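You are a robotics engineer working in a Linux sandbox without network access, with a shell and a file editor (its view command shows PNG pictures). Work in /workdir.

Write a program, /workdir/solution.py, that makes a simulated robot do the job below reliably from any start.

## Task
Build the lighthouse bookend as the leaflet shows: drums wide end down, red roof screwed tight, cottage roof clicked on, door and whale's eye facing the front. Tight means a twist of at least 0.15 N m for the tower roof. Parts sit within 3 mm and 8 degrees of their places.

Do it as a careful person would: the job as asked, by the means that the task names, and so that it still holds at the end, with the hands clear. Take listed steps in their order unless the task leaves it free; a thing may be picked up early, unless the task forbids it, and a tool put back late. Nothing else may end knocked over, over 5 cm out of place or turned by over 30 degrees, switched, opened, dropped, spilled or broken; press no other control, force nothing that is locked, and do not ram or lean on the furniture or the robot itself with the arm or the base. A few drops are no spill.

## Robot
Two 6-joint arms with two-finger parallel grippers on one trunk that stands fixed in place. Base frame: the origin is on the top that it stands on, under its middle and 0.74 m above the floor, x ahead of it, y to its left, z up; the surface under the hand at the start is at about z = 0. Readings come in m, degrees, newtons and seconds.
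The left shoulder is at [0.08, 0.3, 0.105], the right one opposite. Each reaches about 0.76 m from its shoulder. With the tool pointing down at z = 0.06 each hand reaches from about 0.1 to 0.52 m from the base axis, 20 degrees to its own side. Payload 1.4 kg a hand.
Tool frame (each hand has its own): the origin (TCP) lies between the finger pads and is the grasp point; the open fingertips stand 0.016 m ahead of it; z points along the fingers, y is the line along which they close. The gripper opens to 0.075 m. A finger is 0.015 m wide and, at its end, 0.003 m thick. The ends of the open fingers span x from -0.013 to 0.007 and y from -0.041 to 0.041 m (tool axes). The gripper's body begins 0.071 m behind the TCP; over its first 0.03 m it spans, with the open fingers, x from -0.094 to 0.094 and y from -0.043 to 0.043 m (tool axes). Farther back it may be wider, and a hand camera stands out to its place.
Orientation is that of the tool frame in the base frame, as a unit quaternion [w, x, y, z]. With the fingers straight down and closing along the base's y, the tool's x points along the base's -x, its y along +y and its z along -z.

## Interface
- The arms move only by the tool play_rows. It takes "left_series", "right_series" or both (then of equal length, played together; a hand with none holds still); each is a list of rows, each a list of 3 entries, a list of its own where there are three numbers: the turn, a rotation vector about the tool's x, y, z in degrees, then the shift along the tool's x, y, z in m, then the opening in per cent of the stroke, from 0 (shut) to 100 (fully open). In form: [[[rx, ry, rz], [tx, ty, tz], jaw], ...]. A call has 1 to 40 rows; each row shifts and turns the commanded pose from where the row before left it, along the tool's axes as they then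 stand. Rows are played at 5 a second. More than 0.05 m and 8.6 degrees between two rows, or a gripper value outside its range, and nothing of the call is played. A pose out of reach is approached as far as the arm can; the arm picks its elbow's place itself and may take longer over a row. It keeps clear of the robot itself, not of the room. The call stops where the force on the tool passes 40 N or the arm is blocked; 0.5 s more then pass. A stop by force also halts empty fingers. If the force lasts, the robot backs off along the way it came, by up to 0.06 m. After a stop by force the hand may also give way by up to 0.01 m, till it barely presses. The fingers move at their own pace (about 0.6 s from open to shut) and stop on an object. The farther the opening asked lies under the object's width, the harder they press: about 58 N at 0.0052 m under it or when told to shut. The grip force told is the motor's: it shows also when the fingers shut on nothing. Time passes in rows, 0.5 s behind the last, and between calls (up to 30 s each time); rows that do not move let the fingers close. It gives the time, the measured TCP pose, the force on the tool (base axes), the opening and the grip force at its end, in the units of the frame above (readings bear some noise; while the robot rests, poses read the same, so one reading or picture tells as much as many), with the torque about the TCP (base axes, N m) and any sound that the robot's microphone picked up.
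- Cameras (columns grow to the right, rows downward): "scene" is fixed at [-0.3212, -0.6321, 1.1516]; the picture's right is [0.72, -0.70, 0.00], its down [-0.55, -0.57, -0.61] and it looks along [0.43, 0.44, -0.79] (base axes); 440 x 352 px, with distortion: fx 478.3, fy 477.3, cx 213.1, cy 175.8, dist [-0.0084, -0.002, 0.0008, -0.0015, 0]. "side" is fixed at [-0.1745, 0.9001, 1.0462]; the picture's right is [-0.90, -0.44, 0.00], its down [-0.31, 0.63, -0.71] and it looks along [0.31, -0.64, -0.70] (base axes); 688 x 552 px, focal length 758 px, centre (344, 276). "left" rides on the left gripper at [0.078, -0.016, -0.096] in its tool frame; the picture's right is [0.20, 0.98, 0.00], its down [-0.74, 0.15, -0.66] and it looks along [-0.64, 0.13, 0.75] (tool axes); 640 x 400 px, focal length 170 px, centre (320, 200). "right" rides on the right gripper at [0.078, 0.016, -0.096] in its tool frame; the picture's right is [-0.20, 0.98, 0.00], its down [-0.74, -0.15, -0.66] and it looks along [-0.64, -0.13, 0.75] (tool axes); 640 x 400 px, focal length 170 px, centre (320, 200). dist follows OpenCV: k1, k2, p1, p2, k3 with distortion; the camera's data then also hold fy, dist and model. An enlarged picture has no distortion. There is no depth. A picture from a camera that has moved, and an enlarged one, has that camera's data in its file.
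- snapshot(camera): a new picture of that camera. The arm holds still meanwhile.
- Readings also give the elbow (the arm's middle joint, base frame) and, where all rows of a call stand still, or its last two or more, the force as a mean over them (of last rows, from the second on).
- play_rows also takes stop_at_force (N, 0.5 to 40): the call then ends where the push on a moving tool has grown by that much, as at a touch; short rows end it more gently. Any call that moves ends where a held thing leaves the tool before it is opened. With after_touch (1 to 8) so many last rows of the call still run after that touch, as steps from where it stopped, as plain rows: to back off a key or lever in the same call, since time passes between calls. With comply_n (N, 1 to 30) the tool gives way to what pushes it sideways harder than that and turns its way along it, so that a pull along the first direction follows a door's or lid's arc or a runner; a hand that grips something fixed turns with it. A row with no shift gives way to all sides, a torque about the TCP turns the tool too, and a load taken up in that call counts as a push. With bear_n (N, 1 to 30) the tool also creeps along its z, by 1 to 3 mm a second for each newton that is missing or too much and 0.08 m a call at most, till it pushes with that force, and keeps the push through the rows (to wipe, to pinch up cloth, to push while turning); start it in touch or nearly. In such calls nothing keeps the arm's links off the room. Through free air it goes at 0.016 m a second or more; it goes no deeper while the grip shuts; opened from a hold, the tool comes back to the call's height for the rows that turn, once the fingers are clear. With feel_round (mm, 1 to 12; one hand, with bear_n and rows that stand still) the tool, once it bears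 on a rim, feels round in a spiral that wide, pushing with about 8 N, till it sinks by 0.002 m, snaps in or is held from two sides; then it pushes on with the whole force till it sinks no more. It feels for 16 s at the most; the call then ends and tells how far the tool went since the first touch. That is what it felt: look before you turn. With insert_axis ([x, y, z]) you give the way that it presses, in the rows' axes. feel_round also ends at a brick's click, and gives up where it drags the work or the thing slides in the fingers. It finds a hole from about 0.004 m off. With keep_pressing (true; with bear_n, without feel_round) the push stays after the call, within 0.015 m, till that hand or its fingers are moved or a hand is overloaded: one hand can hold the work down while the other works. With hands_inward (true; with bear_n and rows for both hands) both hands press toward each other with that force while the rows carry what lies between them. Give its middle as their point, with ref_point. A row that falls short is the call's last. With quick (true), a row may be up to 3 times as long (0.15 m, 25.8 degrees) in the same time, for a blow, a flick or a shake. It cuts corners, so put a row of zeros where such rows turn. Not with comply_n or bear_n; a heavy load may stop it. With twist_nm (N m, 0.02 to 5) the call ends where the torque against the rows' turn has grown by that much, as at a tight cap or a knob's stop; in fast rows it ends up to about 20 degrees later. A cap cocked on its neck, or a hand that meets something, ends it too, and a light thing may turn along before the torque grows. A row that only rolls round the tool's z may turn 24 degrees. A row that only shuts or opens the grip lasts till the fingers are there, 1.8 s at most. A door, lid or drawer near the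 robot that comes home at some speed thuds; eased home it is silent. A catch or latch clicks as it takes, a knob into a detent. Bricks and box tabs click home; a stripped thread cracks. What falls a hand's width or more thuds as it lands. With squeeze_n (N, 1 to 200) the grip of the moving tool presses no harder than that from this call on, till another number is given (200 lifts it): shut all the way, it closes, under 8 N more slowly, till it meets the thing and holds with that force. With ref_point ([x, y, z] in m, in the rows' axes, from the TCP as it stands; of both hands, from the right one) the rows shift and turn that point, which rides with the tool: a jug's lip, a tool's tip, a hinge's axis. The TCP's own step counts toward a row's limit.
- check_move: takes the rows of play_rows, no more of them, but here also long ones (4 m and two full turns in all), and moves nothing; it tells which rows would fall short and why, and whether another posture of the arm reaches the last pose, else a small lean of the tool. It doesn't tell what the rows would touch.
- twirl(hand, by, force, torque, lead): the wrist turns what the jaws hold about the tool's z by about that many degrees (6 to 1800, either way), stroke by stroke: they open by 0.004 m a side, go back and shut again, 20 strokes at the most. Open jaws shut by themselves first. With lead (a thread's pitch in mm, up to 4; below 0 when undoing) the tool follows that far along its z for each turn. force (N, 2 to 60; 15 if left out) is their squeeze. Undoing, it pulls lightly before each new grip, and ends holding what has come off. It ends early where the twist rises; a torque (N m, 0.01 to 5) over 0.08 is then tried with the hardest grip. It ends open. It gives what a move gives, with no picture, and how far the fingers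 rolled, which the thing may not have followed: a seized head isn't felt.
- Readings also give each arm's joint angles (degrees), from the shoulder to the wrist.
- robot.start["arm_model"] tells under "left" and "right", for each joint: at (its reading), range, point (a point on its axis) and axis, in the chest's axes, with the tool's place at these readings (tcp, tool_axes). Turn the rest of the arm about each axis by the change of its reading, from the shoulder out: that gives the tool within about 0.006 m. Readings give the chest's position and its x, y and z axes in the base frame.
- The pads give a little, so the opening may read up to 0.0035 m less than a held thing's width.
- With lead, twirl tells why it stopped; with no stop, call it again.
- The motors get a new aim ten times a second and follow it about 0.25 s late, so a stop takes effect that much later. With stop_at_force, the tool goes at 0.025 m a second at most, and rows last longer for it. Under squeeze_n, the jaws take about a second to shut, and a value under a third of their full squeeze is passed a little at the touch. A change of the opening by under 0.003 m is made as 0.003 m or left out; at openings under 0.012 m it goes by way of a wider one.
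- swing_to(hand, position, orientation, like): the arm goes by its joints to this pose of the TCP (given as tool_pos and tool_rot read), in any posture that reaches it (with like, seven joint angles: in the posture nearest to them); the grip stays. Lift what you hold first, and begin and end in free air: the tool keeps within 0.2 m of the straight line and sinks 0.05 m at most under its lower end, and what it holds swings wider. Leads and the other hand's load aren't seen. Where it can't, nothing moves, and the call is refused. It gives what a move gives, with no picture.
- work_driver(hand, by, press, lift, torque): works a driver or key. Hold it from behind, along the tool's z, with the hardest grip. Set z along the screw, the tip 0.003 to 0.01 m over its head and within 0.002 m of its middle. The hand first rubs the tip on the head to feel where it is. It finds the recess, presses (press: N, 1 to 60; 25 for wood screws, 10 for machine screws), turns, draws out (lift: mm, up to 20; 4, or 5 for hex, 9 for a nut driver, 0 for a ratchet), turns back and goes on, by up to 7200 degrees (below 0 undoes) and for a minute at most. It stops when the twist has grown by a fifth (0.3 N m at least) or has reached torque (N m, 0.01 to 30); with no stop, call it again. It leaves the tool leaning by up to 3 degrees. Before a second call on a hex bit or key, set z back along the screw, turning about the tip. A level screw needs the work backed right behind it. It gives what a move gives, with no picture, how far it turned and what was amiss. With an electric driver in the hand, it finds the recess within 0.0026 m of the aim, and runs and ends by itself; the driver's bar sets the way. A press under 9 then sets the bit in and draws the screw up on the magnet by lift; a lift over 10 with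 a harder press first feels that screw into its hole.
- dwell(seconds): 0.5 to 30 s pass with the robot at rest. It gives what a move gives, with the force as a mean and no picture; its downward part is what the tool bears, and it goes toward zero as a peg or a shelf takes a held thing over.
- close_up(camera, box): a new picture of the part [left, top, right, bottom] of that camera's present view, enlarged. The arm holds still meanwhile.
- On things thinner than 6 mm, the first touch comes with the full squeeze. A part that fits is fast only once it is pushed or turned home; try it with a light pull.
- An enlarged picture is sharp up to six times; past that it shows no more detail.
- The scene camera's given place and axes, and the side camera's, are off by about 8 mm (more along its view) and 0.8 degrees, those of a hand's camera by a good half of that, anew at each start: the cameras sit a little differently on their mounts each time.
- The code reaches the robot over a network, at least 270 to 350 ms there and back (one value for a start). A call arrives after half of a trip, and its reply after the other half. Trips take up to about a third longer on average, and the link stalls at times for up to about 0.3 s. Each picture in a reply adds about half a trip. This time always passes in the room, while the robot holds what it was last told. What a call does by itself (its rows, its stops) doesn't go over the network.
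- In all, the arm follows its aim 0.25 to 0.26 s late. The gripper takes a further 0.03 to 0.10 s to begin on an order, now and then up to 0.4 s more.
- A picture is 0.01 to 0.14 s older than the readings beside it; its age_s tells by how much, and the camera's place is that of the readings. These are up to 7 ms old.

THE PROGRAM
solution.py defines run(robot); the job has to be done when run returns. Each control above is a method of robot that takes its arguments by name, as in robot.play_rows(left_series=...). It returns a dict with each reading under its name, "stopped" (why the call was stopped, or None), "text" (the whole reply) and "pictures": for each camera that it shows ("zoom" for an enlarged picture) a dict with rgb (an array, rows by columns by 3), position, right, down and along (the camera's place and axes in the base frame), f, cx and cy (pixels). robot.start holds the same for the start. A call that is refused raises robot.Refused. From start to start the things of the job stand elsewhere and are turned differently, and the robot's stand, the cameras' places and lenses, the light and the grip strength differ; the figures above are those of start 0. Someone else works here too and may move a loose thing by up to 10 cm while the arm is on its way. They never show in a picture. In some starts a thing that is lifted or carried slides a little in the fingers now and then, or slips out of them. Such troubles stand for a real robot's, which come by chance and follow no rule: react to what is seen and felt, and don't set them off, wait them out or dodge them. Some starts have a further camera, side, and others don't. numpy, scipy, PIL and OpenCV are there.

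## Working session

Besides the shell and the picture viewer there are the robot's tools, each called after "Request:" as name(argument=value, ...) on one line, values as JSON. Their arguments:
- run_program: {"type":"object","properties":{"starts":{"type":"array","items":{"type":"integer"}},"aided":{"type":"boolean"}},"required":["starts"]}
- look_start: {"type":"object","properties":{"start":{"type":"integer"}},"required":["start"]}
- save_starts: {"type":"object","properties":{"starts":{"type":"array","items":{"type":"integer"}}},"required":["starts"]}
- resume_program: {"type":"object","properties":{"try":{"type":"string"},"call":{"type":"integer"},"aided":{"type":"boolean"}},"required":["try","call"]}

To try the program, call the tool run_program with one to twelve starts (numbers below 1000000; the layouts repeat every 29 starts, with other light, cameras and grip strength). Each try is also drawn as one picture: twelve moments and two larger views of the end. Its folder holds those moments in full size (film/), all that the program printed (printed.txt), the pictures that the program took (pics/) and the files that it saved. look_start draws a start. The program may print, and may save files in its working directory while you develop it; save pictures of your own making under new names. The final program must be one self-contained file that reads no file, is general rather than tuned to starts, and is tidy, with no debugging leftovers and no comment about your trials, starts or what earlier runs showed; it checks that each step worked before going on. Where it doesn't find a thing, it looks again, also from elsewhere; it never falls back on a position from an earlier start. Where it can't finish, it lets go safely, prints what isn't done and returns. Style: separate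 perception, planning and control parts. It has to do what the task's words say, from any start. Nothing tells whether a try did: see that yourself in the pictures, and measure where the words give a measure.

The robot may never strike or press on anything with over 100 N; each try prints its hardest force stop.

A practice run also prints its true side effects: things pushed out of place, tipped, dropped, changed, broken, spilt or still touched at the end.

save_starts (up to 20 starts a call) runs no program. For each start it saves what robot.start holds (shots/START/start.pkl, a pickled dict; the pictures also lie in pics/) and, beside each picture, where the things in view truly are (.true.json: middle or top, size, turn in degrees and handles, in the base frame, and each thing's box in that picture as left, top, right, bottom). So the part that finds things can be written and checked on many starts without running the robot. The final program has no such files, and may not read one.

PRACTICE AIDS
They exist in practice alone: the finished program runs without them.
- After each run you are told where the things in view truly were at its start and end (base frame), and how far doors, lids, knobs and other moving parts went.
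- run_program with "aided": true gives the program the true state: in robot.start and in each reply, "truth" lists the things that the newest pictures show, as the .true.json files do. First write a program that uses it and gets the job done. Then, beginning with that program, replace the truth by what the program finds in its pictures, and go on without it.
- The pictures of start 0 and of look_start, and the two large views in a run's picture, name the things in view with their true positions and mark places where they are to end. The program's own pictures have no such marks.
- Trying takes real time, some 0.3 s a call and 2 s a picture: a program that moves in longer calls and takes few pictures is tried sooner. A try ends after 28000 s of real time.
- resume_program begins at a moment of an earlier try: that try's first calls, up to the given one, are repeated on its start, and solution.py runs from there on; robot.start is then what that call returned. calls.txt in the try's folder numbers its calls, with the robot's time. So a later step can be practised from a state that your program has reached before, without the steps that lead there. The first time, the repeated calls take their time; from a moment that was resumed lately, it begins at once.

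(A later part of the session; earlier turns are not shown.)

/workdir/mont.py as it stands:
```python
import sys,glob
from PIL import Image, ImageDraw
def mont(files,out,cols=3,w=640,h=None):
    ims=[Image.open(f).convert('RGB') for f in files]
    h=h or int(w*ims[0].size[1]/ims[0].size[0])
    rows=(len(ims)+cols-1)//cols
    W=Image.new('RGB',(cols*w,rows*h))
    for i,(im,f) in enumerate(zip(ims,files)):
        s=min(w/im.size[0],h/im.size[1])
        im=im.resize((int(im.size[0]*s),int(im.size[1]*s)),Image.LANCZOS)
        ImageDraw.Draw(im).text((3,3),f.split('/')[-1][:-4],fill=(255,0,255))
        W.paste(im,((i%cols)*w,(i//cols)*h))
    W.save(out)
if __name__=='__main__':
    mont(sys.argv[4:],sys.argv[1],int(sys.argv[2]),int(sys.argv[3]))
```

```bash
cd /workdir && W=170 ./lg 024_start0 | grep -v "survey" | awk '{print}' | grep -n -E "PICK|SETBACK|PUT|HUNT|LOST|SEAT|HEARD" | head -70
```

```text
3: 75 88.9 PICK whale right 15 0 1.58
9: 90 104.2 PUT 1.56
35: 151 176.6 SETBACK the whale does not go onto its seat
37: 154 178.6 PUT 3.90
52: 189 218.2 SEAT whale 0.93 0.95 [0.4 0.7 0.1 deg | -0.3 0.1 0.5 mm] true [0.413, -0.011, 0.031] 99.0
53: 189 218.2 PICK cottage right 10 0 1.07
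59: 207 243.2 PUT 1.25
77: 246 290.3 SEAT cottage 0.88 0.80 [-0.0 0.2 0.1 deg | -0.3 0.3 0.1 mm] true [0.346, 0.002, 0.041] 99.0
78: 246 290.3 PICK cottage roof right 10 18 1.39
84: 265 313.8 PUT 0.88
94: 290 343.7 HEARD snap
98: 297 347.7 SEAT cottage roof 0.82 0.93 [-0.3 0.0 -0.2 deg | -0.1 -0.2 0.3 mm] true [0.346, 0.002, 0.061] -81.0
99: 297 347.7 PICK rock disc left -15 2 3.09
108: 328 393.7 PICK rock disc right 25 4 0.07
114: 349 424.0 PUT 0.04
122: 370 445.7 SEAT rock disc 0.88 0.90 [-0.1 0.2 0.0 deg | -0.3 -0.1 0.3 mm] true [0.368, -0.083, 0.031] -134.0
123: 371 449.4 PICK large red drum left 35 0 0.17
129: 388 470.2 PUT 0.09
139: 412 496.3 SEAT large red drum 0.92 0.76 [0.4 -0.3 -0.0 deg | 0.2 0.4 0.4 mm] true [0.368, -0.083, 0.05] -141.0
140: 413 499.8 PICK large white drum left 35 20 0.19
146: 433 522.4 PUT 0.09
179: 514 599.9 SETBACK the large white drum does not go onto its seat
181: 517 601.1 PUT 0.12
191: 541 625.5 SEAT large white drum 0.82 0.71 [0.3 -0.2 -0.0 deg | 0.3 -0.0 0.6 mm] true [0.368, -0.083, 0.074] -57.0
192: 542 629.9 PICK small red drum left 40 19 0.27
198: 561 651.6 PUT 0.13
206: 581 675.2 SEAT small red drum 0.83 0.78 [0.5 0.2 -0.0 deg | -0.3 0.0 0.3 mm] true [0.368, -0.084, 0.096] 122.0
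207: 582 678.5 PICK small white drum left 35 21 0.21
213: 596 695.4 PUT 0.10
231: 642 744.1 SEAT small white drum 0.84 0.81 [0.5 -0.2 0.0 deg | -0.3 0.0 0.5 mm] true [0.369, -0.084, 0.116] -75.0
232: 643 747.5 PICK gallery disc left 35 21 0.23
238: 658 765.9 PUT 0.09
246: 679 788.7 SEAT gallery disc 0.79 0.79 [0.2 -0.3 0.0 deg | -0.5 -0.8 -0.3 mm] true [0.369, -0.084, 0.131] 92.0
247: 680 791.5 PICK lantern drum left 35 23 0.17
253: 699 813.7 PUT 0.09
261: 720 837.7 SEAT lantern drum 0.90 0.05 [1.2 -1.4 0.0 deg | -3.8 0.1 5.8 mm] true [0.37, -0.034, 0.034] -92.0
263: 727 850.2 SEAT lantern drum 0.81 0.00 [0.1 0.1 0.0 deg | 0.1 0.1 -0.1 mm] true [0.37, -0.034, 0.034] -92.0
265: 732 855.2 SEAT lantern drum 0.87 0.00 [-0.2 0.3 0.0 deg | 1.1 0.5 -0.8 mm] true [0.37, -0.034, 0.034] -92.0
266: 732 855.2 SETBACK the lantern drum is not on its seat
267: 732 855.2 HUNT lantern drum [ 0.37 -0.08 0.14]
268: 785 924.8 SETBACK the lantern drum is nowhere to be seen
269: 785 924.8 HUNT lantern drum [ 0.37 -0.08 0.14]
270: 838 995.2 SETBACK the lantern drum is nowhere to be seen
271: 838 995.2 HUNT lantern drum [ 0.37 -0.08 0.14]
272: 891 1065.3 SETBACK the lantern drum is nowhere to be seen
273: 891 1065.3 HUNT lantern drum [ 0.37 -0.08 0.14]
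274: 944 1135.7 SETBACK the lantern drum is nowhere to be seen
275: 944 1135.7 HUNT lantern drum [ 0.37 -0.08 0.14]
276: 997 1205.7 SETBACK the lantern drum is nowhere to be seen
277: 997 1205.7 HUNT lantern drum [ 0.37 -0.08 0.14]
278:1050 1275.7 SETBACK the lantern drum is nowhere to be seen
```

```bash
cd /workdir && W=170 ./lg 024_start3 | tail -40; W=170 ./lg 024_start11 | grep -A4 "PICK rock"
```

```text
 183 216.1 PICK cottage roof left -10 12 1.86
 191 226.6 look cottage roof 0.96 True [-0.1 0.4 1.2 deg | -46.4 26.5 4.8 mm] true [0.281, -0.061, 0.017] -77.0
 191 226.6 PICK cottage roof left 5 18 0.91
 195 232.3 look cottage roof 0.98 True [-0.0 0.1 0.7 deg | -0.4 -1.5 0.3 mm] true [0.281, -0.061, 0.017] -77.0
 199 235.1 look cottage roof 0.95 True [-0.1 0.4 -0.1 deg | 0.5 0.2 0.4 mm] true [0.281, -0.061, 0.017] -77.0
 202 240.2 at part 0.99 [0.2 -0.2 0.1 deg | 0.9 0.3 -0.2 mm] [-0.2 -0.2 1. ]
 203 242.0 gripped 49.60 25.20 [0.2 -0.0 0.2 deg | 0.1 -0.1 0.7 mm]
 206 244.3 near cottage roof 0.97 1.00 [0.3 0.4 -0.8 deg | -0.1 1.3 1.3 mm]
 206 244.3 PUT 0.88
 214 253.3 near cottage roof 0.96 0.99 [-0.3 0.2 -0.1 deg | 0.2 -0.3 -0.4 mm]
 214 253.3 aim 0.91 [0.4 -0.1 -0.2 deg | -2.3 0.2 30.5 mm] entry 6 T [0.428, 0.197, 0.091] -80.0
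 217 256.1 near cottage roof 0.97 0.99 [-0.2 -0.1 0.1 deg | 0.0 -0.2 -0.2 mm]
 217 256.1 aim 0.89 [0.5 -0.0 -0.2 deg | -0.9 0.9 16.3 mm] entry 6 T [0.429, 0.196, 0.077] -80.0
 222 261.4 near cottage roof 0.99 0.99 [0.3 0.1 -0.1 deg | -0.2 0.3 0.3 mm]
 222 261.4 aim 0.83 [0.3 -0.2 -0.3 deg | -0.3 0.1 1.4 mm] entry 6 T [0.428, 0.196, 0.062] -80.0
 224 266.6 HEARD snap
 224 266.6 pressed 22 [ 1.1 -1.1 19. ]
 227 267.8 near cottage roof 0.99 0.99 [0.7 -0.1 -0.0 deg | -0.0 0.1 0.1 mm]
 227 267.8 aim 0.83 [0.7 -0.6 -0.3 deg | -0.1 0.3 0.4 mm] entry 6 T [0.428, 0.196, 0.061] -80.0
 231 271.6 near cottage roof 1.00 1.00 [0.7 0.2 0.0 deg | -0.5 1.2 -0.6 mm]
 231 271.6 SEAT cottage roof 0.79 1.00 [0.7 0.2 0.0 deg | -0.5 1.2 -0.6 mm] true [0.429, 0.196, 0.061] -80.0
 231 271.6 SETBACK the rock disc cannot be reached
 232 276.3 HUNT rock disc [0.14 0.27 0. ]
 236 279.9 survey left True 0.90 [ 3.3 0.51 0.25 5.22 -1.19 -1.14]
 237 279.9 SETBACK the rock disc cannot be reached
 237 279.9 HUNT rock disc [0.14 0.27 0. ]
 241 286.4 survey left True 0.90 [ 3.29 0.59 0.15 5.24 -1.21 -1.14]
 242 286.4 SETBACK the rock disc cannot be reached
 242 286.4 HUNT rock disc [0.14 0.27 0. ]
 246 293.1 survey left True 0.91 [ 3.27 0.64 0.07 5.26 -1.22 -1.14]
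 247 293.1 SETBACK the rock disc cannot be reached
 247 293.1 HUNT rock disc [0.14 0.27 0. ]
 251 299.8 survey left True 0.89 [ 3.25 0.69 0. 5.27 -1.23 -1.14]
 252 299.8 SETBACK the rock disc cannot be reached
 252 299.8 HUNT rock disc [0.14 0.27 0. ]
 256 306.1 survey left True 0.90 [ 3.24 0.73 -0.05 5.28 -1.25 -1.13]
 257 306.1 SETBACK the rock disc cannot be reached
 257 306.1 HUNT rock disc [0.14 0.27 0. ]
 261 312.7 survey left True 0.91 [ 3.24 0.77 -0.1 5.29 -1.26 -1.12]
 262 312.7 SETBACK the rock disc cannot be reached
 264 326.2 PICK rock disc left -20 3 4.12
 273 344.6 look rock disc 0.70 True [0.2 0.3 -0.0 deg | -5.6 -0.7 -2.6 mm] true [0.172, 0.305, 0.007] -40.0
 277 348.4 look rock disc 0.83 True [0.2 0.4 0.0 deg | 0.0 0.1 -0.0 mm] true [0.172, 0.305, 0.007] -40.0
 279 352.7 at part 10.36 [0.0 -0.1 0.1 deg | 3.5 -0.8 -9.7 mm] [ 1.6 0.7 12.7]
 279 352.7 SETBACK the fingers do not get down beside the rock disc
 280 355.4 PICK rock disc left -5 3 4.83
 287 364.8 look rock disc 0.85 True [0.5 0.3 0.0 deg | 1.0 1.1 -1.4 mm] true [0.172, 0.305, 0.007] -40.0
 291 368.4 look rock disc 0.91 True [0.5 0.3 -0.0 deg | 0.1 -0.0 0.1 mm] true [0.172, 0.305, 0.007] -40.0
 293 372.3 at part 9.34 [0.1 -0.3 -0.1 deg | 0.8 -0.2 -9.3 mm] [-0.2 0.3 13.2]
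 293 372.3 SETBACK the fingers do not get down beside the rock disc
 294 375.0 PICK rock disc left -20 4 5.68
 301 384.2 look rock disc 0.72 True [0.4 0.4 -0.0 deg | -1.6 -1.6 0.8 mm] true [0.172, 0.305, 0.007] -40.0
 301 384.2 PICK rock disc left -25 3 7.38
 308 395.3 look rock disc 0.76 True [0.3 -0.1 0.0 deg | -0.0 0.4 1.1 mm] true [0.172, 0.305, 0.007] -40.0
 312 398.7 look rock disc 0.82 True [0.1 0.6 0.0 deg | 0.0 0.2 -0.4 mm] true [0.172, 0.305, 0.007] -40.0
 314 403.0 at part 10.69 [-0.2 0.4 -0.1 deg | 3.7 -0.9 -10.0 mm] [2.2 0.4 8.6]
 314 403.0 SETBACK the fingers do not get down beside the rock disc
 315 405.7 PICK rock disc left -20 4 6.19
 322 416.0 look rock disc 0.72 True [0.4 0.1 0.0 deg | -0.0 -0.7 -0.5 mm] true [0.172, 0.305, 0.007] -40.0
 322 416.0 PICK rock disc left -10 3 8.88
 329 427.4 look rock disc 0.81 True [0.3 0.2 -0.0 deg | 0.4 1.5 -0.4 mm] true [0.172, 0.305, 0.007] -40.0
 333 430.9 look rock disc 0.85 True [0.4 0.5 0.0 deg | 0.3 0.2 -0.4 mm] true [0.172, 0.305, 0.007] -40.0
 335 435.1 at part 10.32 [-0.0 -0.4 0.2 deg | 0.0 -0.8 -10.3 mm] [ 0.7 1.5 12.7]
 335 435.1 SETBACK the fingers do not get down beside the rock disc
 336 437.7 PICK rock disc left -20 4 6.20
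 343 447.6 look rock disc 0.73 True [0.6 0.1 0.0 deg | -0.7 -1.3 0.5 mm] true [0.172, 0.305, 0.007] -40.0
 343 447.6 PICK rock disc left -30 3 10.50
 350 459.4 look rock disc 0.74 True [-0.7 0.3 0.0 deg | -0.1 0.3 1.5 mm] true [0.172, 0.305, 0.007] -40.0
 354 462.9 look rock disc 0.90 True [-0.3 0.4 -0.0 deg | 0.1 0.3 -0.1 mm] true [0.172, 0.305, 0.007] -40.0
 356 466.9 at part 10.73 [-0.1 1.0 -0.2 deg | 6.3 1.3 -8.6 mm] [ 0.5 -0.1 5.7]
 356 466.9 SETBACK the fingers do not get down beside the rock disc
 357 469.6 PICK rock disc left -20 4 6.45
 364 480.1 look rock disc 0.71 True [0.5 0.1 0.0 deg | -0.1 -0.6 -1.3 mm] true [0.172, 0.305, 0.007] -40.0
 368 483.7 look rock disc 0.86 True [0.0 0.5 -0.0 deg | 0.3 -0.6 0.3 mm] true [0.172, 0.305, 0.007] -40.0
 373 491.6 at part 4.12 [-0.3 0.1 -0.4 deg | 0.7 -0.5 -4.0 mm] [ 3.3 3.3 14.6]
 374 493.7 gripped 51.80 28.70 [-0.3 1.1 -0.5 deg | 3.5 0.9 0.5 mm]
```

```bash
cd /workdir && W=170 ./lg 024_start0 75 200; W=170 ./lg 024_start0 430 545;  W=170 ./lg 024_start0 680 725
```

```text
 75 88.9 found [0.47 0.79 0.75 0.73 0.66 0.46 0.62 0.46 0.47 0.53 0.7 ] 0
 75 88.9 PICK whale right 15 0 1.58
 79 92.1 look whale 0.91 True [-0.5 -0.8 0.3 deg | -25.5 -9.3 5.3 mm] true [0.234, -0.399, 0.027] -101.0
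 83 95.2 look whale 0.89 True [-0.5 -0.7 0.0 deg | 0.1 -0.2 0.3 mm] true [0.234, -0.399, 0.027] -101.0
 86 100.2 at part 0.95 [-0.2 0.4 0.2 deg | -0.6 0.6 0.4 mm] [ 1.4 -0.1 -2.6]
 87 102.0 gripped 11.30 25.60 [0.1 0.1 0.2 deg | -1.1 -0.2 0.9 mm]
 90 104.2 near whale 0.88 0.83 [0.0 -0.8 -0.1 deg | 0.8 -0.3 0.3 mm]
 90 104.2 PUT 1.56
 98 117.4 near whale 0.77 0.76 [0.2 -5.8 -0.3 deg | 1.7 0.2 0.1 mm]
 98 117.4 aim 0.94 [0.4 -5.8 -0.4 deg | 0.1 3.7 35.4 mm] entry 12 T [0.411, -0.013, 0.064] 98.0
 101 120.2 near whale 0.76 0.78 [0.1 0.2 0.2 deg | -0.2 0.1 0.1 mm]
 101 120.2 aim 0.97 [-0.2 -0.1 0.2 deg | -1.9 -2.6 20.9 mm] entry 12 T [0.417, -0.012, 0.049] 98.0
 106 125.4 near whale 0.77 0.81 [-0.1 0.2 0.1 deg | -0.1 -0.0 0.1 mm]
 106 125.4 aim 0.96 [-0.7 -0.1 0.3 deg | -0.3 0.0 13.0 mm] entry 12 T [0.414, -0.011, 0.041] 98.0
 108 129.9 pressed 8 [2.9 3.3 7.7]
 111 131.1 near whale 0.77 0.80 [0.0 0.1 0.3 deg | -0.1 0.1 0.1 mm]
 111 131.1 aim 0.97 [-1.2 -0.2 0.5 deg | -1.1 1.1 16.1 mm] entry 12 T [0.413, -0.012, 0.044] 98.0
 113 131.1 near whale 0.78 0.81 [-0.1 -0.0 -0.0 deg | -0.0 -0.0 -0.0 mm]
 113 131.1 aim 0.97 [-1.2 -0.2 0.5 deg | -1.1 1.1 16.1 mm] entry 12 T [0.413, -0.012, 0.044] 98.0
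 118 137.4 near whale 0.80 0.78 [-0.1 -0.1 0.1 deg | 0.0 -0.0 -0.0 mm]
 118 137.4 aim 0.97 [-0.1 0.2 0.1 deg | -0.7 1.8 15.9 mm] entry 12 T [0.412, -0.011, 0.044] 98.0
 123 142.9 near whale 0.78 0.78 [0.0 0.0 0.1 deg | 0.0 0.0 -0.0 mm]
 123 142.9 aim 0.95 [0.1 0.1 0.2 deg | 1.7 -0.1 12.7 mm] entry 12 T [0.414, -0.009, 0.041] 98.0
 128 148.4 near whale 0.79 0.80 [-0.2 0.1 0.0 deg | -0.0 -0.1 0.0 mm]
 128 148.4 aim 0.96 [-0.4 -0.0 0.2 deg | 1.0 0.1 12.8 mm] entry 12 T [0.414, -0.009, 0.041] 98.0
 133 153.9 near whale 0.76 0.79 [-0.2 -0.0 -0.1 deg | 0.0 -0.2 -0.0 mm]
 133 153.9 aim 0.99 [-0.7 -0.1 0.1 deg | -0.0 -0.0 12.9 mm] entry 12 T [0.414, -0.01, 0.041] 98.0
 138 159.4 near whale 0.75 0.81 [0.2 2.4 0.1 deg | -0.9 0.1 -0.5 mm]
 138 159.4 aim 0.98 [-0.3 2.2 0.1 deg | -1.5 0.1 12.5 mm] entry 12 T [0.414, -0.011, 0.041] 98.0
 143 165.1 near whale 0.77 0.77 [-0.1 -2.2 0.2 deg | 0.7 0.0 0.7 mm]
 143 165.1 aim 0.99 [-0.2 -1.8 0.3 deg | -2.1 2.4 15.6 mm] entry 12 T [0.412, -0.013, 0.044] 99.0
 148 170.8 near whale 0.81 0.78 [0.1 2.1 -0.0 deg | -0.8 0.0 -0.4 mm]
 148 170.8 aim 0.97 [0.4 1.9 -0.4 deg | -4.2 -0.2 13.1 mm] entry 12 T [0.415, -0.014, 0.042] 98.0
 151 176.6 SETBACK the whale does not go onto its seat
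 154 178.6 near whale 0.88 0.84 [0.5 5.8 -0.3 deg | -2.1 0.1 -1.8 mm]
 154 178.6 PUT 3.90
 162 188.8 near whale 0.81 0.83 [-0.4 -0.7 -0.5 deg | 1.4 -0.3 0.1 mm]
 162 188.8 aim 0.97 [-0.5 -0.6 -1.0 deg | 3.1 1.0 39.9 mm] entry 12 T [0.411, -0.009, 0.071] 98.0
 165 191.7 near whale 0.71 0.82 [-1.2 2.5 -0.3 deg | 0.2 -0.8 0.6 mm]
 165 191.7 aim 0.94 [-1.2 2.0 -0.4 deg | 2.5 -0.9 22.6 mm] entry 12 T [0.413, -0.01, 0.053] 99.0
 170 197.7 near whale 0.92 0.76 [1.4 -3.1 0.5 deg | -0.8 0.9 -0.5 mm]
 170 197.7 aim 0.96 [0.7 -3.4 0.6 deg | -0.5 -0.4 13.5 mm] entry 12 T [0.414, -0.013, 0.044] 100.0
 175 203.4 near whale 0.93 0.75 [0.2 -0.0 0.1 deg | 0.0 0.1 -0.1 mm]
 175 203.4 aim 0.98 [-0.3 -0.9 0.2 deg | -1.9 -1.4 12.6 mm] entry 12 T [0.415, -0.013, 0.043] 99.0
 180 208.9 near whale 0.89 0.74 [-0.0 -0.0 0.0 deg | 0.0 -0.0 -0.0 mm]
 180 208.9 aim 0.98 [-0.0 -0.7 0.1 deg | 0.3 0.2 9.6 mm] entry 12 T [0.413, -0.011, 0.04] 99.0
 182 213.1 pressed 8 [3.7 3.7 9.1]
 185 214.3 near whale 0.94 0.73 [0.2 0.2 0.1 deg | -0.2 0.1 0.1 mm]
 185 214.3 aim 0.98 [-0.3 -0.7 0.1 deg | 0.0 0.2 0.9 mm] entry 12 T [0.413, -0.011, 0.032] 99.0
 189 218.2 near whale 0.95 0.82 [0.4 0.7 0.1 deg | -0.3 0.1 0.5 mm]
 189 218.2 SEAT whale 0.93 0.95 [0.4 0.7 0.1 deg | -0.3 0.1 0.5 mm] true [0.413, -0.011, 0.031] 99.0
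 189 218.2 PICK cottage right 10 0 1.07
 196 231.3 look cottage 0.98 False [-0.7 -1.2 -0.2 deg | 3.0 -3.3 1.7 mm] true [0.258, -0.284, 0.023] -101.0
 200 234.0 look cottage 0.94 False [-0.6 -1.3 -0.1 deg | 0.4 -0.1 -0.1 mm] true [0.258, -0.284, 0.023] -101.0
 430 520.2 gripped 41.40 27.30 [0.0 -0.2 0.0 deg | 0.9 -0.8 1.2 mm]
 433 522.4 near large white drum 0.75 0.98 [1.1 -0.0 -0.0 deg | -0.9 -0.2 0.2 mm]
 433 522.4 PUT 0.09
 437 529.4 near large white drum 0.79 0.98 [0.7 0.7 -0.0 deg | -0.6 0.4 -3.2 mm]
 438 529.4 aim 0.81 [0.5 -1.1 -0.0 deg | 3.8 1.9 126.0 mm] entry 104 T [0.366, -0.081, 0.199] -87.0
 441 532.7 near large white drum 0.85 0.98 [-0.0 0.0 -0.0 deg | -0.0 -0.1 -0.0 mm]
 442 532.7 aim 0.85 [0.2 -0.5 -0.0 deg | 0.2 0.5 109.4 mm] entry 104 T [0.368, -0.084, 0.183] -87.0
 447 538.2 near large white drum 0.82 0.97 [0.1 0.0 -0.0 deg | 0.0 -0.0 -0.0 mm]
 448 538.2 aim 0.83 [-0.1 0.0 -0.0 deg | -0.3 0.2 102.5 mm] entry 104 T [0.368, -0.084, 0.176] -87.0
 451 541.2 near large white drum 0.85 0.98 [0.0 0.0 -0.0 deg | -0.0 -0.0 -0.0 mm]
 452 541.2 aim 0.85 [-0.4 0.7 -0.0 deg | -0.3 0.1 102.4 mm] entry 104 T [0.368, -0.084, 0.176] -87.0
 454 541.2 near large white drum 0.85 0.98 [0.0 -0.0 -0.0 deg | 0.0 0.0 -0.0 mm]
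 455 541.2 aim 0.85 [-0.5 0.6 -0.0 deg | -0.3 0.1 102.4 mm] entry 104 T [0.368, -0.084, 0.176] -87.0
 460 548.8 near large white drum 0.84 0.98 [0.3 0.1 -0.0 deg | -0.1 0.1 0.0 mm]
 461 548.8 aim 0.85 [-0.0 -0.2 0.0 deg | -0.3 -0.0 102.5 mm] entry 104 T [0.369, -0.084, 0.176] -87.0
 464 551.8 near large white drum 0.86 0.97 [0.0 0.1 -0.0 deg | -0.0 -0.0 -0.0 mm]
 465 551.8 aim 0.86 [-0.3 0.4 -0.0 deg | -0.2 0.1 102.5 mm] entry 104 T [0.368, -0.084, 0.176] -87.0
 467 551.8 near large white drum 0.86 0.98 [0.0 0.0 -0.0 deg | -0.0 0.0 -0.0 mm]
 468 551.8 aim 0.84 [-0.3 0.4 -0.0 deg | -0.2 0.0 102.5 mm] entry 104 T [0.368, -0.084, 0.176] -87.0
 473 559.3 near large white drum 0.84 0.98 [0.1 0.1 -0.0 deg | -0.0 0.0 -0.0 mm]
 474 559.3 aim 0.85 [-0.2 0.1 -0.0 deg | -0.8 -0.4 103.2 mm] entry 104 T [0.369, -0.085, 0.177] -87.0
 479 565.3 near large white drum 0.85 0.98 [0.3 0.2 -0.0 deg | -0.1 0.1 0.0 mm]
 480 565.3 aim 0.86 [-0.1 -0.1 0.0 deg | -0.6 -0.4 103.0 mm] entry 104 T [0.369, -0.084, 0.176] -87.0
 485 571.3 near large white drum 0.85 0.98 [0.1 0.1 -0.0 deg | -0.0 0.0 -0.0 mm]
 486 571.3 aim 0.87 [-0.1 -0.0 0.0 deg | -0.5 -0.3 102.9 mm] entry 104 T [0.369, -0.084, 0.176] -87.0
 491 577.2 near large white drum 0.83 0.97 [0.3 0.2 -0.0 deg | -0.0 0.0 -0.0 mm]
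 492 577.2 aim 0.87 [-0.1 0.0 -0.0 deg | -0.7 -0.4 103.2 mm] entry 104 T [0.369, -0.085, 0.177] -87.0
 497 583.3 near large white drum 0.82 0.97 [0.2 0.2 -0.0 deg | -0.0 0.0 0.0 mm]
 498 583.3 aim 0.86 [-0.5 0.6 -0.0 deg | -1.9 -3.9 104.5 mm] entry 104 T [0.373, -0.085, 0.178] -87.0
 503 589.2 near large white drum 0.84 0.98 [-0.0 0.0 -0.0 deg | -0.0 -0.0 0.0 mm]
 504 589.2 aim 0.86 [-0.2 0.8 -0.0 deg | 0.4 -1.3 103.3 mm] entry 104 T [0.37, -0.083, 0.177] -87.0
 507 592.2 near large white drum 0.82 0.97 [-0.0 0.0 -0.0 deg | -0.0 0.0 0.0 mm]
 508 592.2 aim 0.83 [-0.4 1.3 -0.0 deg | 0.0 -0.4 102.5 mm] entry 104 T [0.369, -0.083, 0.176] -87.0
 510 592.2 near large white drum 0.81 0.98 [0.0 0.0 -0.0 deg | -0.0 0.0 0.0 mm]
 511 592.2 aim 0.84 [-0.4 1.3 -0.0 deg | 0.0 -0.4 102.5 mm] entry 104 T [0.369, -0.083, 0.176] -87.0
 514 599.9 SETBACK the large white drum does not go onto its seat
 517 601.1 near large white drum 0.78 0.97 [-0.1 -0.1 -0.0 deg | 0.0 0.0 0.0 mm]
 517 601.1 PUT 0.12
 521 605.1 near large white drum 0.86 0.99 [-0.0 0.0 -0.0 deg | 0.1 -0.2 -0.1 mm]
 522 605.1 aim 0.80 [-0.0 0.1 -0.0 deg | -0.7 0.1 131.0 mm] entry 104 T [0.368, -0.084, 0.204] -57.0
 525 608.2 near large white drum 0.86 0.99 [0.1 -0.0 -0.0 deg | -0.2 0.3 0.1 mm]
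 526 608.2 aim 0.83 [0.3 -0.6 0.0 deg | -0.4 0.5 109.5 mm] entry 104 T [0.368, -0.084, 0.183] -57.0
 531 613.8 near large white drum 0.87 0.99 [-0.0 0.0 -0.0 deg | -0.0 -0.0 -0.0 mm]
 532 613.8 aim 0.83 [-0.2 0.2 -0.0 deg | -0.5 0.2 102.7 mm] entry 104 T [0.368, -0.084, 0.176] -57.0
 535 616.8 near large white drum 0.85 0.99 [-0.0 -0.0 -0.0 deg | -0.0 -0.0 -0.0 mm]
 536 616.8 aim 0.82 [0.1 -0.4 0.0 deg | -0.1 0.4 90.5 mm] entry 104 T [0.368, -0.084, 0.164] -57.0
 541 625.5 near large white drum 0.71 0.99 [0.3 -0.2 -0.0 deg | 0.3 -0.0 0.6 mm]
 541 625.5 SEAT large white drum 0.82 0.71 [0.3 -0.2 -0.0 deg | 0.3 -0.0 0.6 mm] true [0.368, -0.083, 0.074] -57.0
 542 629.9 PICK small red drum left 40 19 0.27
 680 791.5 PICK lantern drum left 35 23 0.17
 688 800.9 look lantern drum 0.78 True [0.7 1.3 0.0 deg | -2.3 3.1 -1.7 mm] true [0.445, 0.187, 0.016] -90.0
 692 804.1 look lantern drum 0.80 True [0.5 0.8 0.0 deg | -1.1 -0.2 0.9 mm] true [0.445, 0.187, 0.016] -90.0
 695 809.5 at part 0.77 [-0.2 -0.1 -0.2 deg | -0.1 -0.1 -0.8 mm] [ 0.4 -0.4 1. ]
 696 811.5 gripped 24.10 28.20 [-0.3 -0.3 0.0 deg | 0.3 -0.3 0.1 mm]
 699 813.7 near lantern drum 0.86 0.85 [0.5 0.7 0.0 deg | 0.6 -1.0 0.3 mm]
 699 813.7 PUT 0.09
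 703 820.1 near lantern drum 0.79 0.79 [-0.1 -0.9 -0.0 deg | 1.5 -0.1 -1.8 mm]
 704 820.1 aim 0.77 [-0.5 0.5 -0.0 deg | 0.5 -0.8 52.8 mm] entry 29 T [0.368, -0.082, 0.2] -121.0
 707 824.1 near lantern drum 0.60 0.84 [1.4 4.1 -0.0 deg | 3.5 -0.1 -2.5 mm]
 708 824.1 aim 0.81 [1.9 -4.3 -0.1 deg | -2.2 -3.4 31.3 mm] entry 29 T [0.368, -0.082, 0.181] -121.0
 713 830.7 near lantern drum 0.64 0.85 [-0.5 0.1 0.0 deg | 0.2 -0.4 -0.1 mm]
 714 830.7 aim 0.83 [0.1 0.3 -0.0 deg | -1.2 -1.7 26.2 mm] entry 29 T [0.366, -0.08, 0.176] -121.0
 720 837.7 near lantern drum 0.05 0.12 [1.2 -1.4 0.0 deg | -3.8 0.1 5.8 mm]
 720 837.7 SEAT lantern drum 0.90 0.05 [1.2 -1.4 0.0 deg | -3.8 0.1 5.8 mm] true [0.37, -0.034, 0.034] -92.0
```

View /workdir/runs/024_start11/film.png

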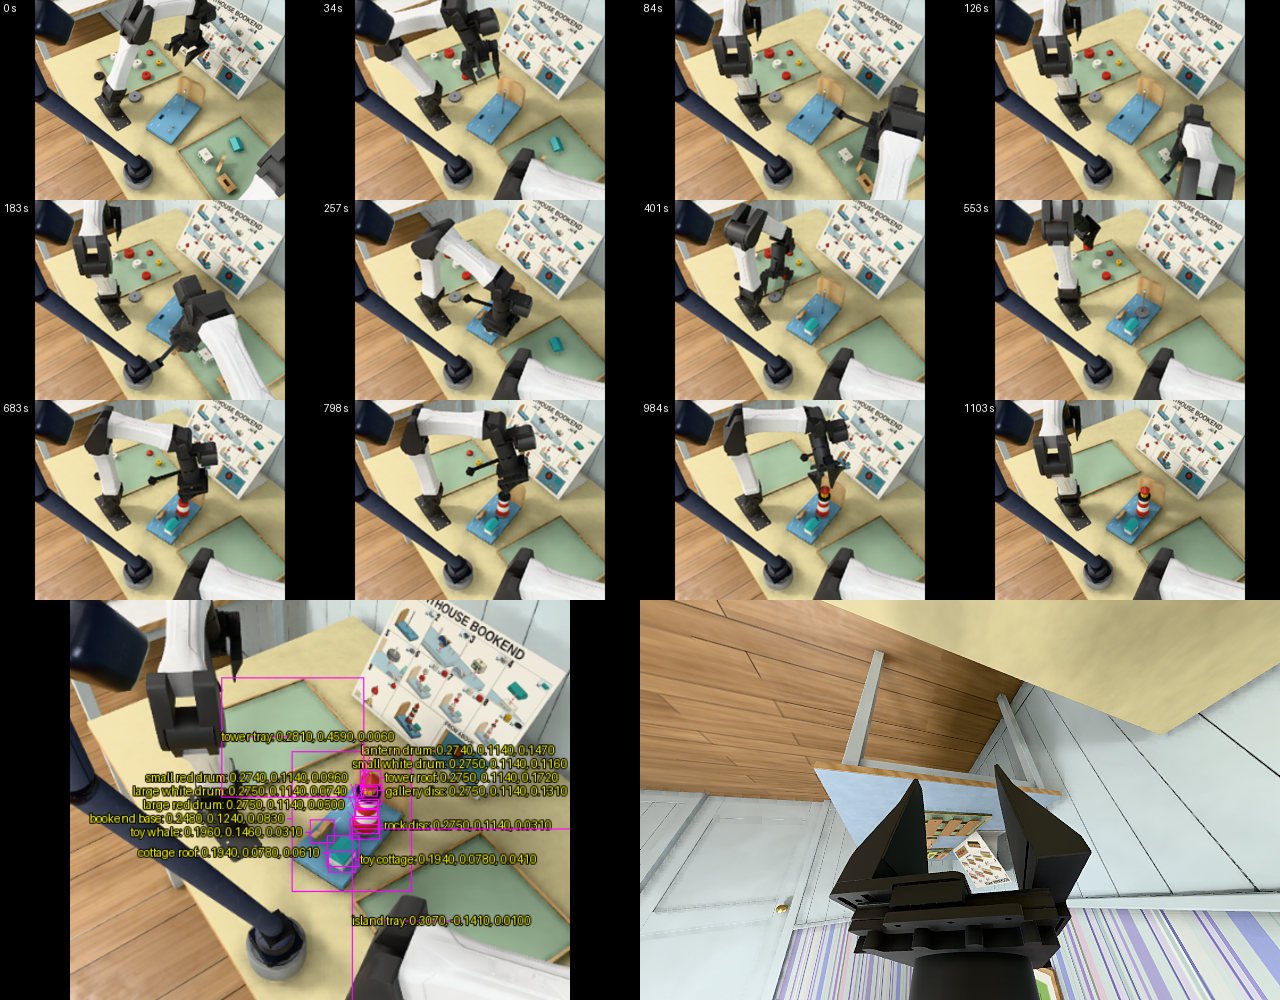

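```bash
cd /workdir/runs/024_start0 && ls | grep -E "whale|lantern" | head -50 | tr '\n' ' '; ls | grep -E "lantern" | tr '\n' ' '; cd /workdir; cat src/vis.py
```

```text
d001_look_whale.jpg d002_look_whale.jpg d003_near_whale.jpg d004_near_whale.jpg d006_near_whale.jpg d008_near_whale.jpg d010_near_whale.jpg d012_near_whale.jpg d014_near_whale.jpg d016_near_whale.jpg d018_near_whale.jpg d020_near_whale.jpg d022_near_whale.jpg d024_near_whale.jpg d026_near_whale.jpg d028_near_whale.jpg d029_near_whale.jpg d031_near_whale.jpg d033_near_whale.jpg d035_near_whale.jpg d037_near_whale.jpg d039_near_whale.jpg d041_near_whale.jpg d186_look_lantern_drum.jpg d187_look_lantern_drum.jpg d188_near_lantern_drum.jpg d189_near_lantern_drum.jpg d191_near_lantern_drum.jpg d193_near_lantern_drum.jpg d195_near_lantern_drum.jpg d196_near_lantern_drum.jpg d197_near_lantern_drum.jpg d186_look_lantern_drum.jpg d187_look_lantern_drum.jpg d188_near_lantern_drum.jpg d189_near_lantern_drum.jpg d191_near_lantern_drum.jpg d193_near_lantern_drum.jpg d195_near_lantern_drum.jpg d196_near_lantern_drum.jpg d197_near_lantern_drum.jpg from shapes import *
from scipy.ndimage import gaussian_filter1d

# Each material's shade in light and in shadow, and its spread: log red/green and log blue/green against the table's,
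# and log brightness.
SHADES = {
    'table': [(0.0, 0.0, 5.35), (0.03, -0.10, 4.3), (0.03, 0.045, 0.25)],
    'tray': [(-0.2, 0.105, 5.25), (-0.19, 0.06, 4.2), (0.035, 0.04, 0.25)],
    'wood': [(0.115, -0.03, 5.35), (0.2, -0.38, 4.15), (0.035, 0.08, 0.25)],
    'sea': [(-0.42, 0.45, 5.15), (-0.5, 0.38, 4.1), (0.09, 0.055, 0.3)],
    'red': [(0.7, 0.12, 4.8), (1.1, -0.2, 3.9), (0.22, 0.22, 0.4)],
    'white': [(-0.05, 0.24, 5.6), (-0.03, 0.15, 4.75), (0.03, 0.045, 0.18)],
    'grey': [(-0.09, 0.31, 5.0), (-0.05, 0.17, 4.05), (0.035, 0.045, 0.2)],
    'black': [(-0.05, 0.33, 3.9), (0.03, -0.3, 3.4), (0.08, 0.11, 0.32)],
    'yellow': [(0.14, -0.7, 4.9), (0.17, -1.7, 4.2), (0.07, 0.2, 0.35)],
    'teal': [(-0.55, 0.27, 5.1), (-1.6, 0.26, 4.2), (0.15, 0.055, 0.45)],
    'navy': [(-0.4, 0.62, 4.3), (-1.2, 0.88, 4.2), (0.15, 0.11, 0.4)],
    'green': [(-0.7, -0.3, 4.4), (-1.2, -0.65, 4.1), (0.25, 0.2, 0.4)]}
SHADE_LOW, SHADE_STEP, SHADE_BINS = np.array([-1.8, -1.9, 3.0]), np.array([0.02, 0.02, 0.1]), np.array([165, 150, 28])


def shade(rgb):
    x = np.log(rgb + 15)
    return np.stack([x[..., 0] - x[..., 1], x[..., 2] - x[..., 1], x.mean(-1)], -1)


@lru_cache(maxsize=None)
def likeness_table():
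    """How like each material each shade is, from 0 to 255."""
    grid = (np.indices(SHADE_BINS).reshape(3, -1).T * SHADE_STEP + SHADE_LOW).astype(np.float32)
    distance = np.zeros((len(MATERIALS), len(grid)), np.float32)
    for name, (light, shadow, spread) in SHADES.items():
        offset, run = (grid - light) / spread, np.subtract(shadow, light) / spread
        distance[MAT[name]] = np.square(offset - np.clip(offset @ run / (run @ run), 0, 1)[:, None] * run).sum(1)
    nearest = np.minimum(distance[1:-1].min(0), 5)
    return (255 * np.exp(-np.maximum(distance - nearest, 0) / 6)).astype(np.uint8)


def table_tint(rgb):
    """The table's hue in this camera: the one that, with a tray's beside it, covers most of the picture."""
    hue = shade(cv2.blur(rgb, (3, 3)))[::2, ::2, :2].reshape(-1, 2)
    counts = np.histogram2d(*hue.T, bins=100, range=[(-0.505, 0.495), (-0.805, 0.195)])[0]
    counts = np.sqrt(cv2.GaussianBlur(counts, (0, 0), 1.2))
    score = (counts * (0.2 * counts.max() + np.roll(counts, (20, -10), (0, 1))))[42:73, 32:72]
    i, j = np.unravel_index(score.argmax(), score.shape)
    return np.array([-0.08 + 0.01 * i, -0.48 + 0.01 * j, 0.0])


class Picture:
    def __init__(self, rgb, f, centre, tint):
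        self.rgb, self.f, self.c, self.tint = np.ascontiguousarray(rgb, np.float32), f, np.asarray(centre, float), tint
        self.size = np.array(rgb.shape[1::-1])

    def project(self, X):
        return X[..., :2] / np.maximum(X[..., 2:], 1e-4) * self.f + self.c

    def rays(self, uv):
        return unit(np.concatenate([(uv - self.c) / self.f, np.ones(uv.shape[:-1] + (1,))], -1))

    def inside(self, uv, border=0):
        return ((uv >= border) & (uv <= self.size - 1 - border)).all(-1)

    def sample(self, uv):
        flat = np.clip(uv, -1e4, 1e4).astype(np.float32).reshape(-1, 1, 2)
        out = [cv2.remap(self.rgb, part[..., 0], part[..., 1], cv2.INTER_LINEAR, borderMode=cv2.BORDER_REPLICATE)
               for part in np.split(flat, np.arange(30000, len(flat), 30000)) if len(part)]
        return (np.concatenate(out) if out else np.zeros(0)).reshape(uv.shape[:-1] + (3,))

    def shades(self, rgb):
        bins = np.clip(np.rint((shade(rgb) - self.tint - SHADE_LOW) / SHADE_STEP), 0, SHADE_BINS - 1).astype(int)
        return np.ravel_multi_index(np.moveaxis(bins, -1, 0), SHADE_BINS)

    def likeness(self, uv, *materials):
        """How like any one of the materials the picture is at these places, from 0 to 1."""
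        shades = self.shades((self.sample(uv - 0.5) + self.sample(uv + 0.5)) / 2)
        return np.max([likeness_table()[m, shades] for m in materials], 0) / 255

    def piece(self, corner, size, scale):
        """A part of the picture at a smaller scale."""
        smooth = cv2.GaussianBlur(self.rgb, (0, 0), 0.45 / scale)
        warp = np.array([[scale, 0, -corner[0] * scale], [0, scale, -corner[1] * scale]])
        rgb = cv2.warpAffine(smooth, warp, tuple(np.ceil(size * scale).astype(int).tolist()), borderMode=cv2.BORDER_REPLICATE)
        return Picture(rgb, self.f * scale, (self.c - corner) * scale, self.tint)

    def cover(self, things, grow=1):
        """Where these shapes, posed in the camera, lie in the picture."""
        mask = np.zeros(self.rgb.shape[:2], np.uint8)
        for shape, T in things:
            for solid in shape.solids:
                seen = apply(T, solid.points)
                if seen[:, 2].max() > 0.01:
                    seen[:, 2] = np.maximum(seen[:, 2], 0.01)
                    cv2.fillConvexPoly(mask, cv2.convexHull(np.rint(self.project(seen)).astype(np.int32)), 1)
        return cv2.dilate(mask, np.ones((2 * grow + 1, 2 * grow + 1))) > 0

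    def open_at(self, uv, cover):
        at = np.clip(np.rint(uv), 0, self.size - 1).astype(int)
        return self.inside(uv) & ~cover[at[..., 1], at[..., 0]]


def across(normal):
    return normal @ np.array([[0.0, 1], [-1, 0]])


def outline(shape, T, picture, others=(), count=400, spacing=3.0):
    """Points on the shape's visible edges: place, pixel, normal in the picture and the materials on both sides."""
    E, eye = shape.edges, inv(T)[:3, 3]
    view = unit(eye - E[:, :3])
    first, second = (view * E[:, 6:9]).sum(1), (view * E[:, 9:12]).sum(1)
    shown = np.where(E[:, 12] > 0, np.maximum(first, second) > 0.02, (first > 0) != (second > 0))
    E, owner = E[shown], shape.owner[shown]
    cuts = np.ceil(np.linalg.norm(E[:, 3:6] - E[:, :3], axis=1) / 0.004).astype(int)
    edge = np.repeat(np.arange(len(E)), cuts)
    step = (E[edge, 3:6] - E[edge, :3]) / cuts[edge, None]
    start = E[edge, :3] + step * (np.arange(len(edge)) - np.repeat(np.cumsum(cuts) - cuts, cuts))[:, None]
    a, b = apply(T, start), apply(T, start + step)
    ua, ub = picture.project(a), picture.project(b)
    length = np.linalg.norm(ub - ua, axis=1) * (a[:, 2] > 0.01) * (b[:, 2] > 0.01) * picture.inside((ua + ub) / 2, 3)
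    run = np.cumsum(length)
    total = run[-1] if len(run) else 0.0
    at = np.arange(0.5, total, max(spacing, total / count))
    k = np.searchsorted(run, at)
    X = start[k] + step[k] * (1 - (run[k] - at) / length[k])[:, None]
    seen = apply(T, X)
    uv, far = picture.project(seen), np.linalg.norm(seen, axis=1)
    normal = across(unit(ub[k] - ua[k]))
    keep = picture.inside(uv, 3) & (shape.cast(T, unit(seen), owner[edge[k]])[0] > far - 0.0004)
    sides, faces, depths = [], [], []
    for sign in (-1, 1):
        rays = picture.rays(uv + sign * 2.0 * normal)
        depth, material, face = shape.cast(T, rays)
        if others:
            behind, stuff = cast_all(others, rays)
            material = np.where(behind < depth, stuff, material)
            keep &= cast_all(others, picture.rays(uv + sign * 4.0 * normal))[0] > far - 0.002
        sides.append(material)
        faces.append(face)
        depths.append(np.minimum(depth, 9.0))
    same = (sides[0] == sides[1]) & ((faces[0] * faces[1]).sum(1) > 0.9) & (np.abs(depths[0] - depths[1]) < 0.004)
    keep &= ~same & (np.minimum(*depths) < 9.0)
    return X[keep], uv[keep], normal[keep], np.stack(sides, 1)[keep]


def interior(shape, T, picture, others=(), count=18):
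    """A grid of pixels on the shape's visible, painted faces, and the material at each."""
    corners = np.clip(picture.project(apply(T, shape.points)), 0, picture.size - 1)
    uv = np.stack(np.meshgrid(*np.linspace(corners.min(0), corners.max(0), count).T), -1).reshape(-1, 2)
    depth, material, _ = shape.cast(T, picture.rays(uv))
    keep = (depth < cast_all(others, picture.rays(uv))[0]) & (material != MAT['plain'])
    return uv[keep], material[keep]


def colour_agreement(shape, T, picture, others=()):
    uv, material = interior(shape, T, picture, others)
    return float(np.mean(likeness_table()[material, picture.shades(picture.sample(uv))]) / 255) if len(uv) else 0.0


def edge_mark(slope, brightness):
    contrast = slope / (brightness + 25)
    return contrast ** 2 / (contrast ** 2 + 0.03 ** 2)


def find_edges(picture, uv, normal, sides, reach):
    """Offset of the likeliest edge along each normal, how well it is marked, and that with its colours weighed in."""
    step, reach = max(0.5, np.median(reach) / 24), reach[:, None]
    n = int(np.ceil(reach.max() / step)) + int(np.ceil(3.0 / step)) + 2
    t = np.arange(-n, n + 1) * step
    line = uv[:, None] + t[None, :, None] * normal[:, None]
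    colour = sum(picture.sample(line + k * across(normal)[:, None]) for k in (-1.2, 0, 1.2)) / 3
    slope = np.linalg.norm(gaussian_filter1d(colour, max(0.9 / step, 0.8), axis=1, order=1), axis=2) / step
    smooth = gaussian_filter1d(colour, 1.0 / step, axis=1)
    peak = (slope >= np.roll(slope, 1, 1)) & (slope > np.roll(slope, -1, 1)) & (np.abs(t) <= reach) & picture.inside(line, 1)
    mark = edge_mark(slope, smooth.max(2)) * peak
    weight, shades, gap = mark.copy(), picture.shades(smooth), max(1, int(round(2.5 / step)))
    for own, other, shift in ((sides[:, :1], sides[:, 1:], gap), (sides[:, 1:], sides[:, :1], -gap)):
        beside = np.roll(shades, shift, 1)
        weight *= np.where(own == MAT['any'], 1 - 0.6 / 255 * likeness_table()[other, beside] * (other != MAT['plain']),
                           0.15 + 0.85 / 255 * likeness_table()[own, beside])
    best = (weight * np.exp(-(t / reach) ** 2)).argmax(1).clip(1, 2 * n - 1)
    row = np.arange(len(uv))
    before, here, after = (slope[row, best + k] for k in (-1, 0, 1))
    shift = 0.5 * (before - after) / np.minimum(before - 2 * here + after, -1e-6)
    return t[best] + shift.clip(-0.5, 0.5) * step, mark[row, best], weight[row, best]


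class Fit:
    """A shape's pose in the camera, what the edges tell of it, and how well edges and colours agree (0 to 1)."""

    def __init__(self, T, information=np.zeros((6, 6)), found=0.0, colour=0.0, count=0):
        self.T, self.information, self.found, self.colour, self.count = T, information, found, colour, count
        self.sure = True
        self.quality = found * min(1.0, colour / 0.7) * min(1.0, count / 40)


def fit_shape(shape, T0, covariance, pictures, reach, others=(), start=None, finish=0.0):
    """Moves the shape from T0 (known with this covariance) onto the edges within `reach` metres of it."""
    prior, T, fine = np.linalg.inv(covariance), T0 if start is None else start, 0
    while fine < 2 and reach >= finish:
        marks = []
        for picture in pictures:
            X, uv, normal, sides = outline(shape, T, picture, others, count=300)
            if len(X) > 5:
                depth = apply(T, X)[:, 2]
                pixels = np.clip(reach * picture.f / np.maximum(depth, 0.4 * np.median(depth)), 2.5, 70)
                offset, mark, weight = find_edges(picture, uv, normal, sides, pixels)
                marks.append((picture, X, normal, uv + offset[:, None] * normal, mark, weight, pixels))
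        if not marks:
            return Fit(T)
        for shrink in (1.0, 0.6, 0.4, 0.25, 0.2, 0.2):
            information, pull, hits = np.zeros((6, 6)), np.zeros(6), []
            for picture, X, normal, goal, mark, weight, pixels in marks:
                seen = apply(T, X)
                miss = ((goal - picture.project(seen)) * normal).sum(1)
                gain = normal * picture.f / seen[:, 2:]
                gain = np.column_stack([gain, -(gain * seen[:, :2]).sum(1) / seen[:, 2]]) @ T[:3, :3]
                J = np.hstack([np.cross(X, gain), gain])
                grain = np.maximum(1.0, 0.0002 * picture.f / seen[:, 2])
                scale = np.maximum(0.6 * grain, pixels * shrink * 0.5)
                w = weight / (1 + (miss / scale) ** 2) ** 2 / (np.maximum(grain, scale) ** 2 * max(1.0, len(X) / 100))
                information += J.T @ (J * w[:, None])
                pull += J.T @ (w * miss)
                hits.append((np.abs(miss) < 1.2 * grain) & (mark > 0.25))
            T = nudge(T, np.linalg.solve(information + prior, pull - prior @ twist(inv(T0) @ T)))
        fine += max(np.median(m[-1]) for m in marks) <= 2.5
        reach *= 0.5
    hits = np.concatenate(hits)
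    return Fit(T, information, float(hits.mean()), colour_agreement(shape, T, marks[0][0], others), len(hits))


def slide(T, point, picture, shift, normal):
    """The pose moved square to `normal` so that its `point` shifts by so many pixels."""
    seen = apply(T, point)
    ray = picture.rays(picture.project(seen) + shift)
    return pose(T[:3, :3], T[:3, 3] + ray * np.clip((seen @ normal) / (ray @ normal), 0.02, 1.5) - seen)


def search(shape, poses, picture, reach, normal, others=()):
    """Slides each pose by up to `reach` metres to where edges and colours match best. Gives them best first."""
    middle = (shape.points.min(0) + shape.points.max(0)) / 2
    seen = np.vstack([apply(T, shape.points) for T in poses])
    corners = np.clip(picture.project(seen), -0.3 * picture.size, 1.3 * picture.size)
    pixels = reach * picture.f / max(np.median(seen[:, 2]), 0.05)
    scale = min(1.0, 70 / max(np.ptp(corners, axis=0).max(), pixels, 1.0))
    n = int(np.ceil(pixels * scale))
    corner = corners.min(0) - (n + 6) / scale
    small = picture.piece(corner, np.ptp(corners, axis=0) + 2 * (n + 6) / scale, scale)
    grid = np.stack(np.meshgrid(*map(np.arange, small.size)), -1)
    hidden = small.cover(others) | ~picture.inside(grid / scale + corner)
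    shades = small.shades(small.rgb)
    paints = sorted({solid.material for solid in shape.solids} - {MAT['plain']})
    colours = {m: np.where(hidden, 0.4, likeness_table()[m, shades] / 255) for m in paints}
    own = np.max(list(colours.values()), 0)
    gx, gy = (cv2.Sobel(small.rgb, cv2.CV_32F, *d) / 8 for d in ((1, 0), (0, 1)))
    edges = [np.where(hidden, 0.3, edge_mark(np.linalg.norm(gx * np.cos(a) + gy * np.sin(a), axis=2) / 2, small.rgb.max(2)))
             for a in np.arange(8) * np.pi / 8]

    def mean(maps, uv):
        at = np.clip(np.rint(uv), n, small.size - n - 1).astype(int)
        return sum(m[v - n:v + n + 1, u - n:u + n + 1] for m, (u, v) in zip(maps, at)) / max(len(at), 1)

    results, offsets = [], np.arange(-n, n + 1)
    for T in poses:
        _, uv, facing, sides = outline(shape, T, small, count=90, spacing=1.5)
        inner, material = interior(shape, T, small, count=12)
        if len(uv) < 8 or len(inner) < 4:
            continue
        outer = np.vstack([(uv + sign * 3 * facing)[sides[:, k] == MAT['any']] for k, sign in enumerate((-1, 1))])
        bins = np.rint(np.arctan2(facing[:, 1], facing[:, 0]) / np.pi * 8).astype(int) % 8
        score = (mean([colours[m] for m in material], inner) + mean([edges[b] for b in bins], uv)
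                 - 0.4 * mean([own] * len(outer), outer) - 0.03 * (offsets[:, None] ** 2 + offsets ** 2) / n ** 2)
        v, u = np.unravel_index(score.argmax(), score.shape)
        results.append((score[v, u], slide(T, middle, small, np.array([u - n, v - n]), normal)))
    return [T for _, T in sorted(results, key=lambda result: -result[0])]
```

```bash
cd /workdir/runs/024_start0 && python ../../mont.py /tmp/m.png 3 640 d003* d004* d028* d188* d189* d191*
```

```text
(no output)
```

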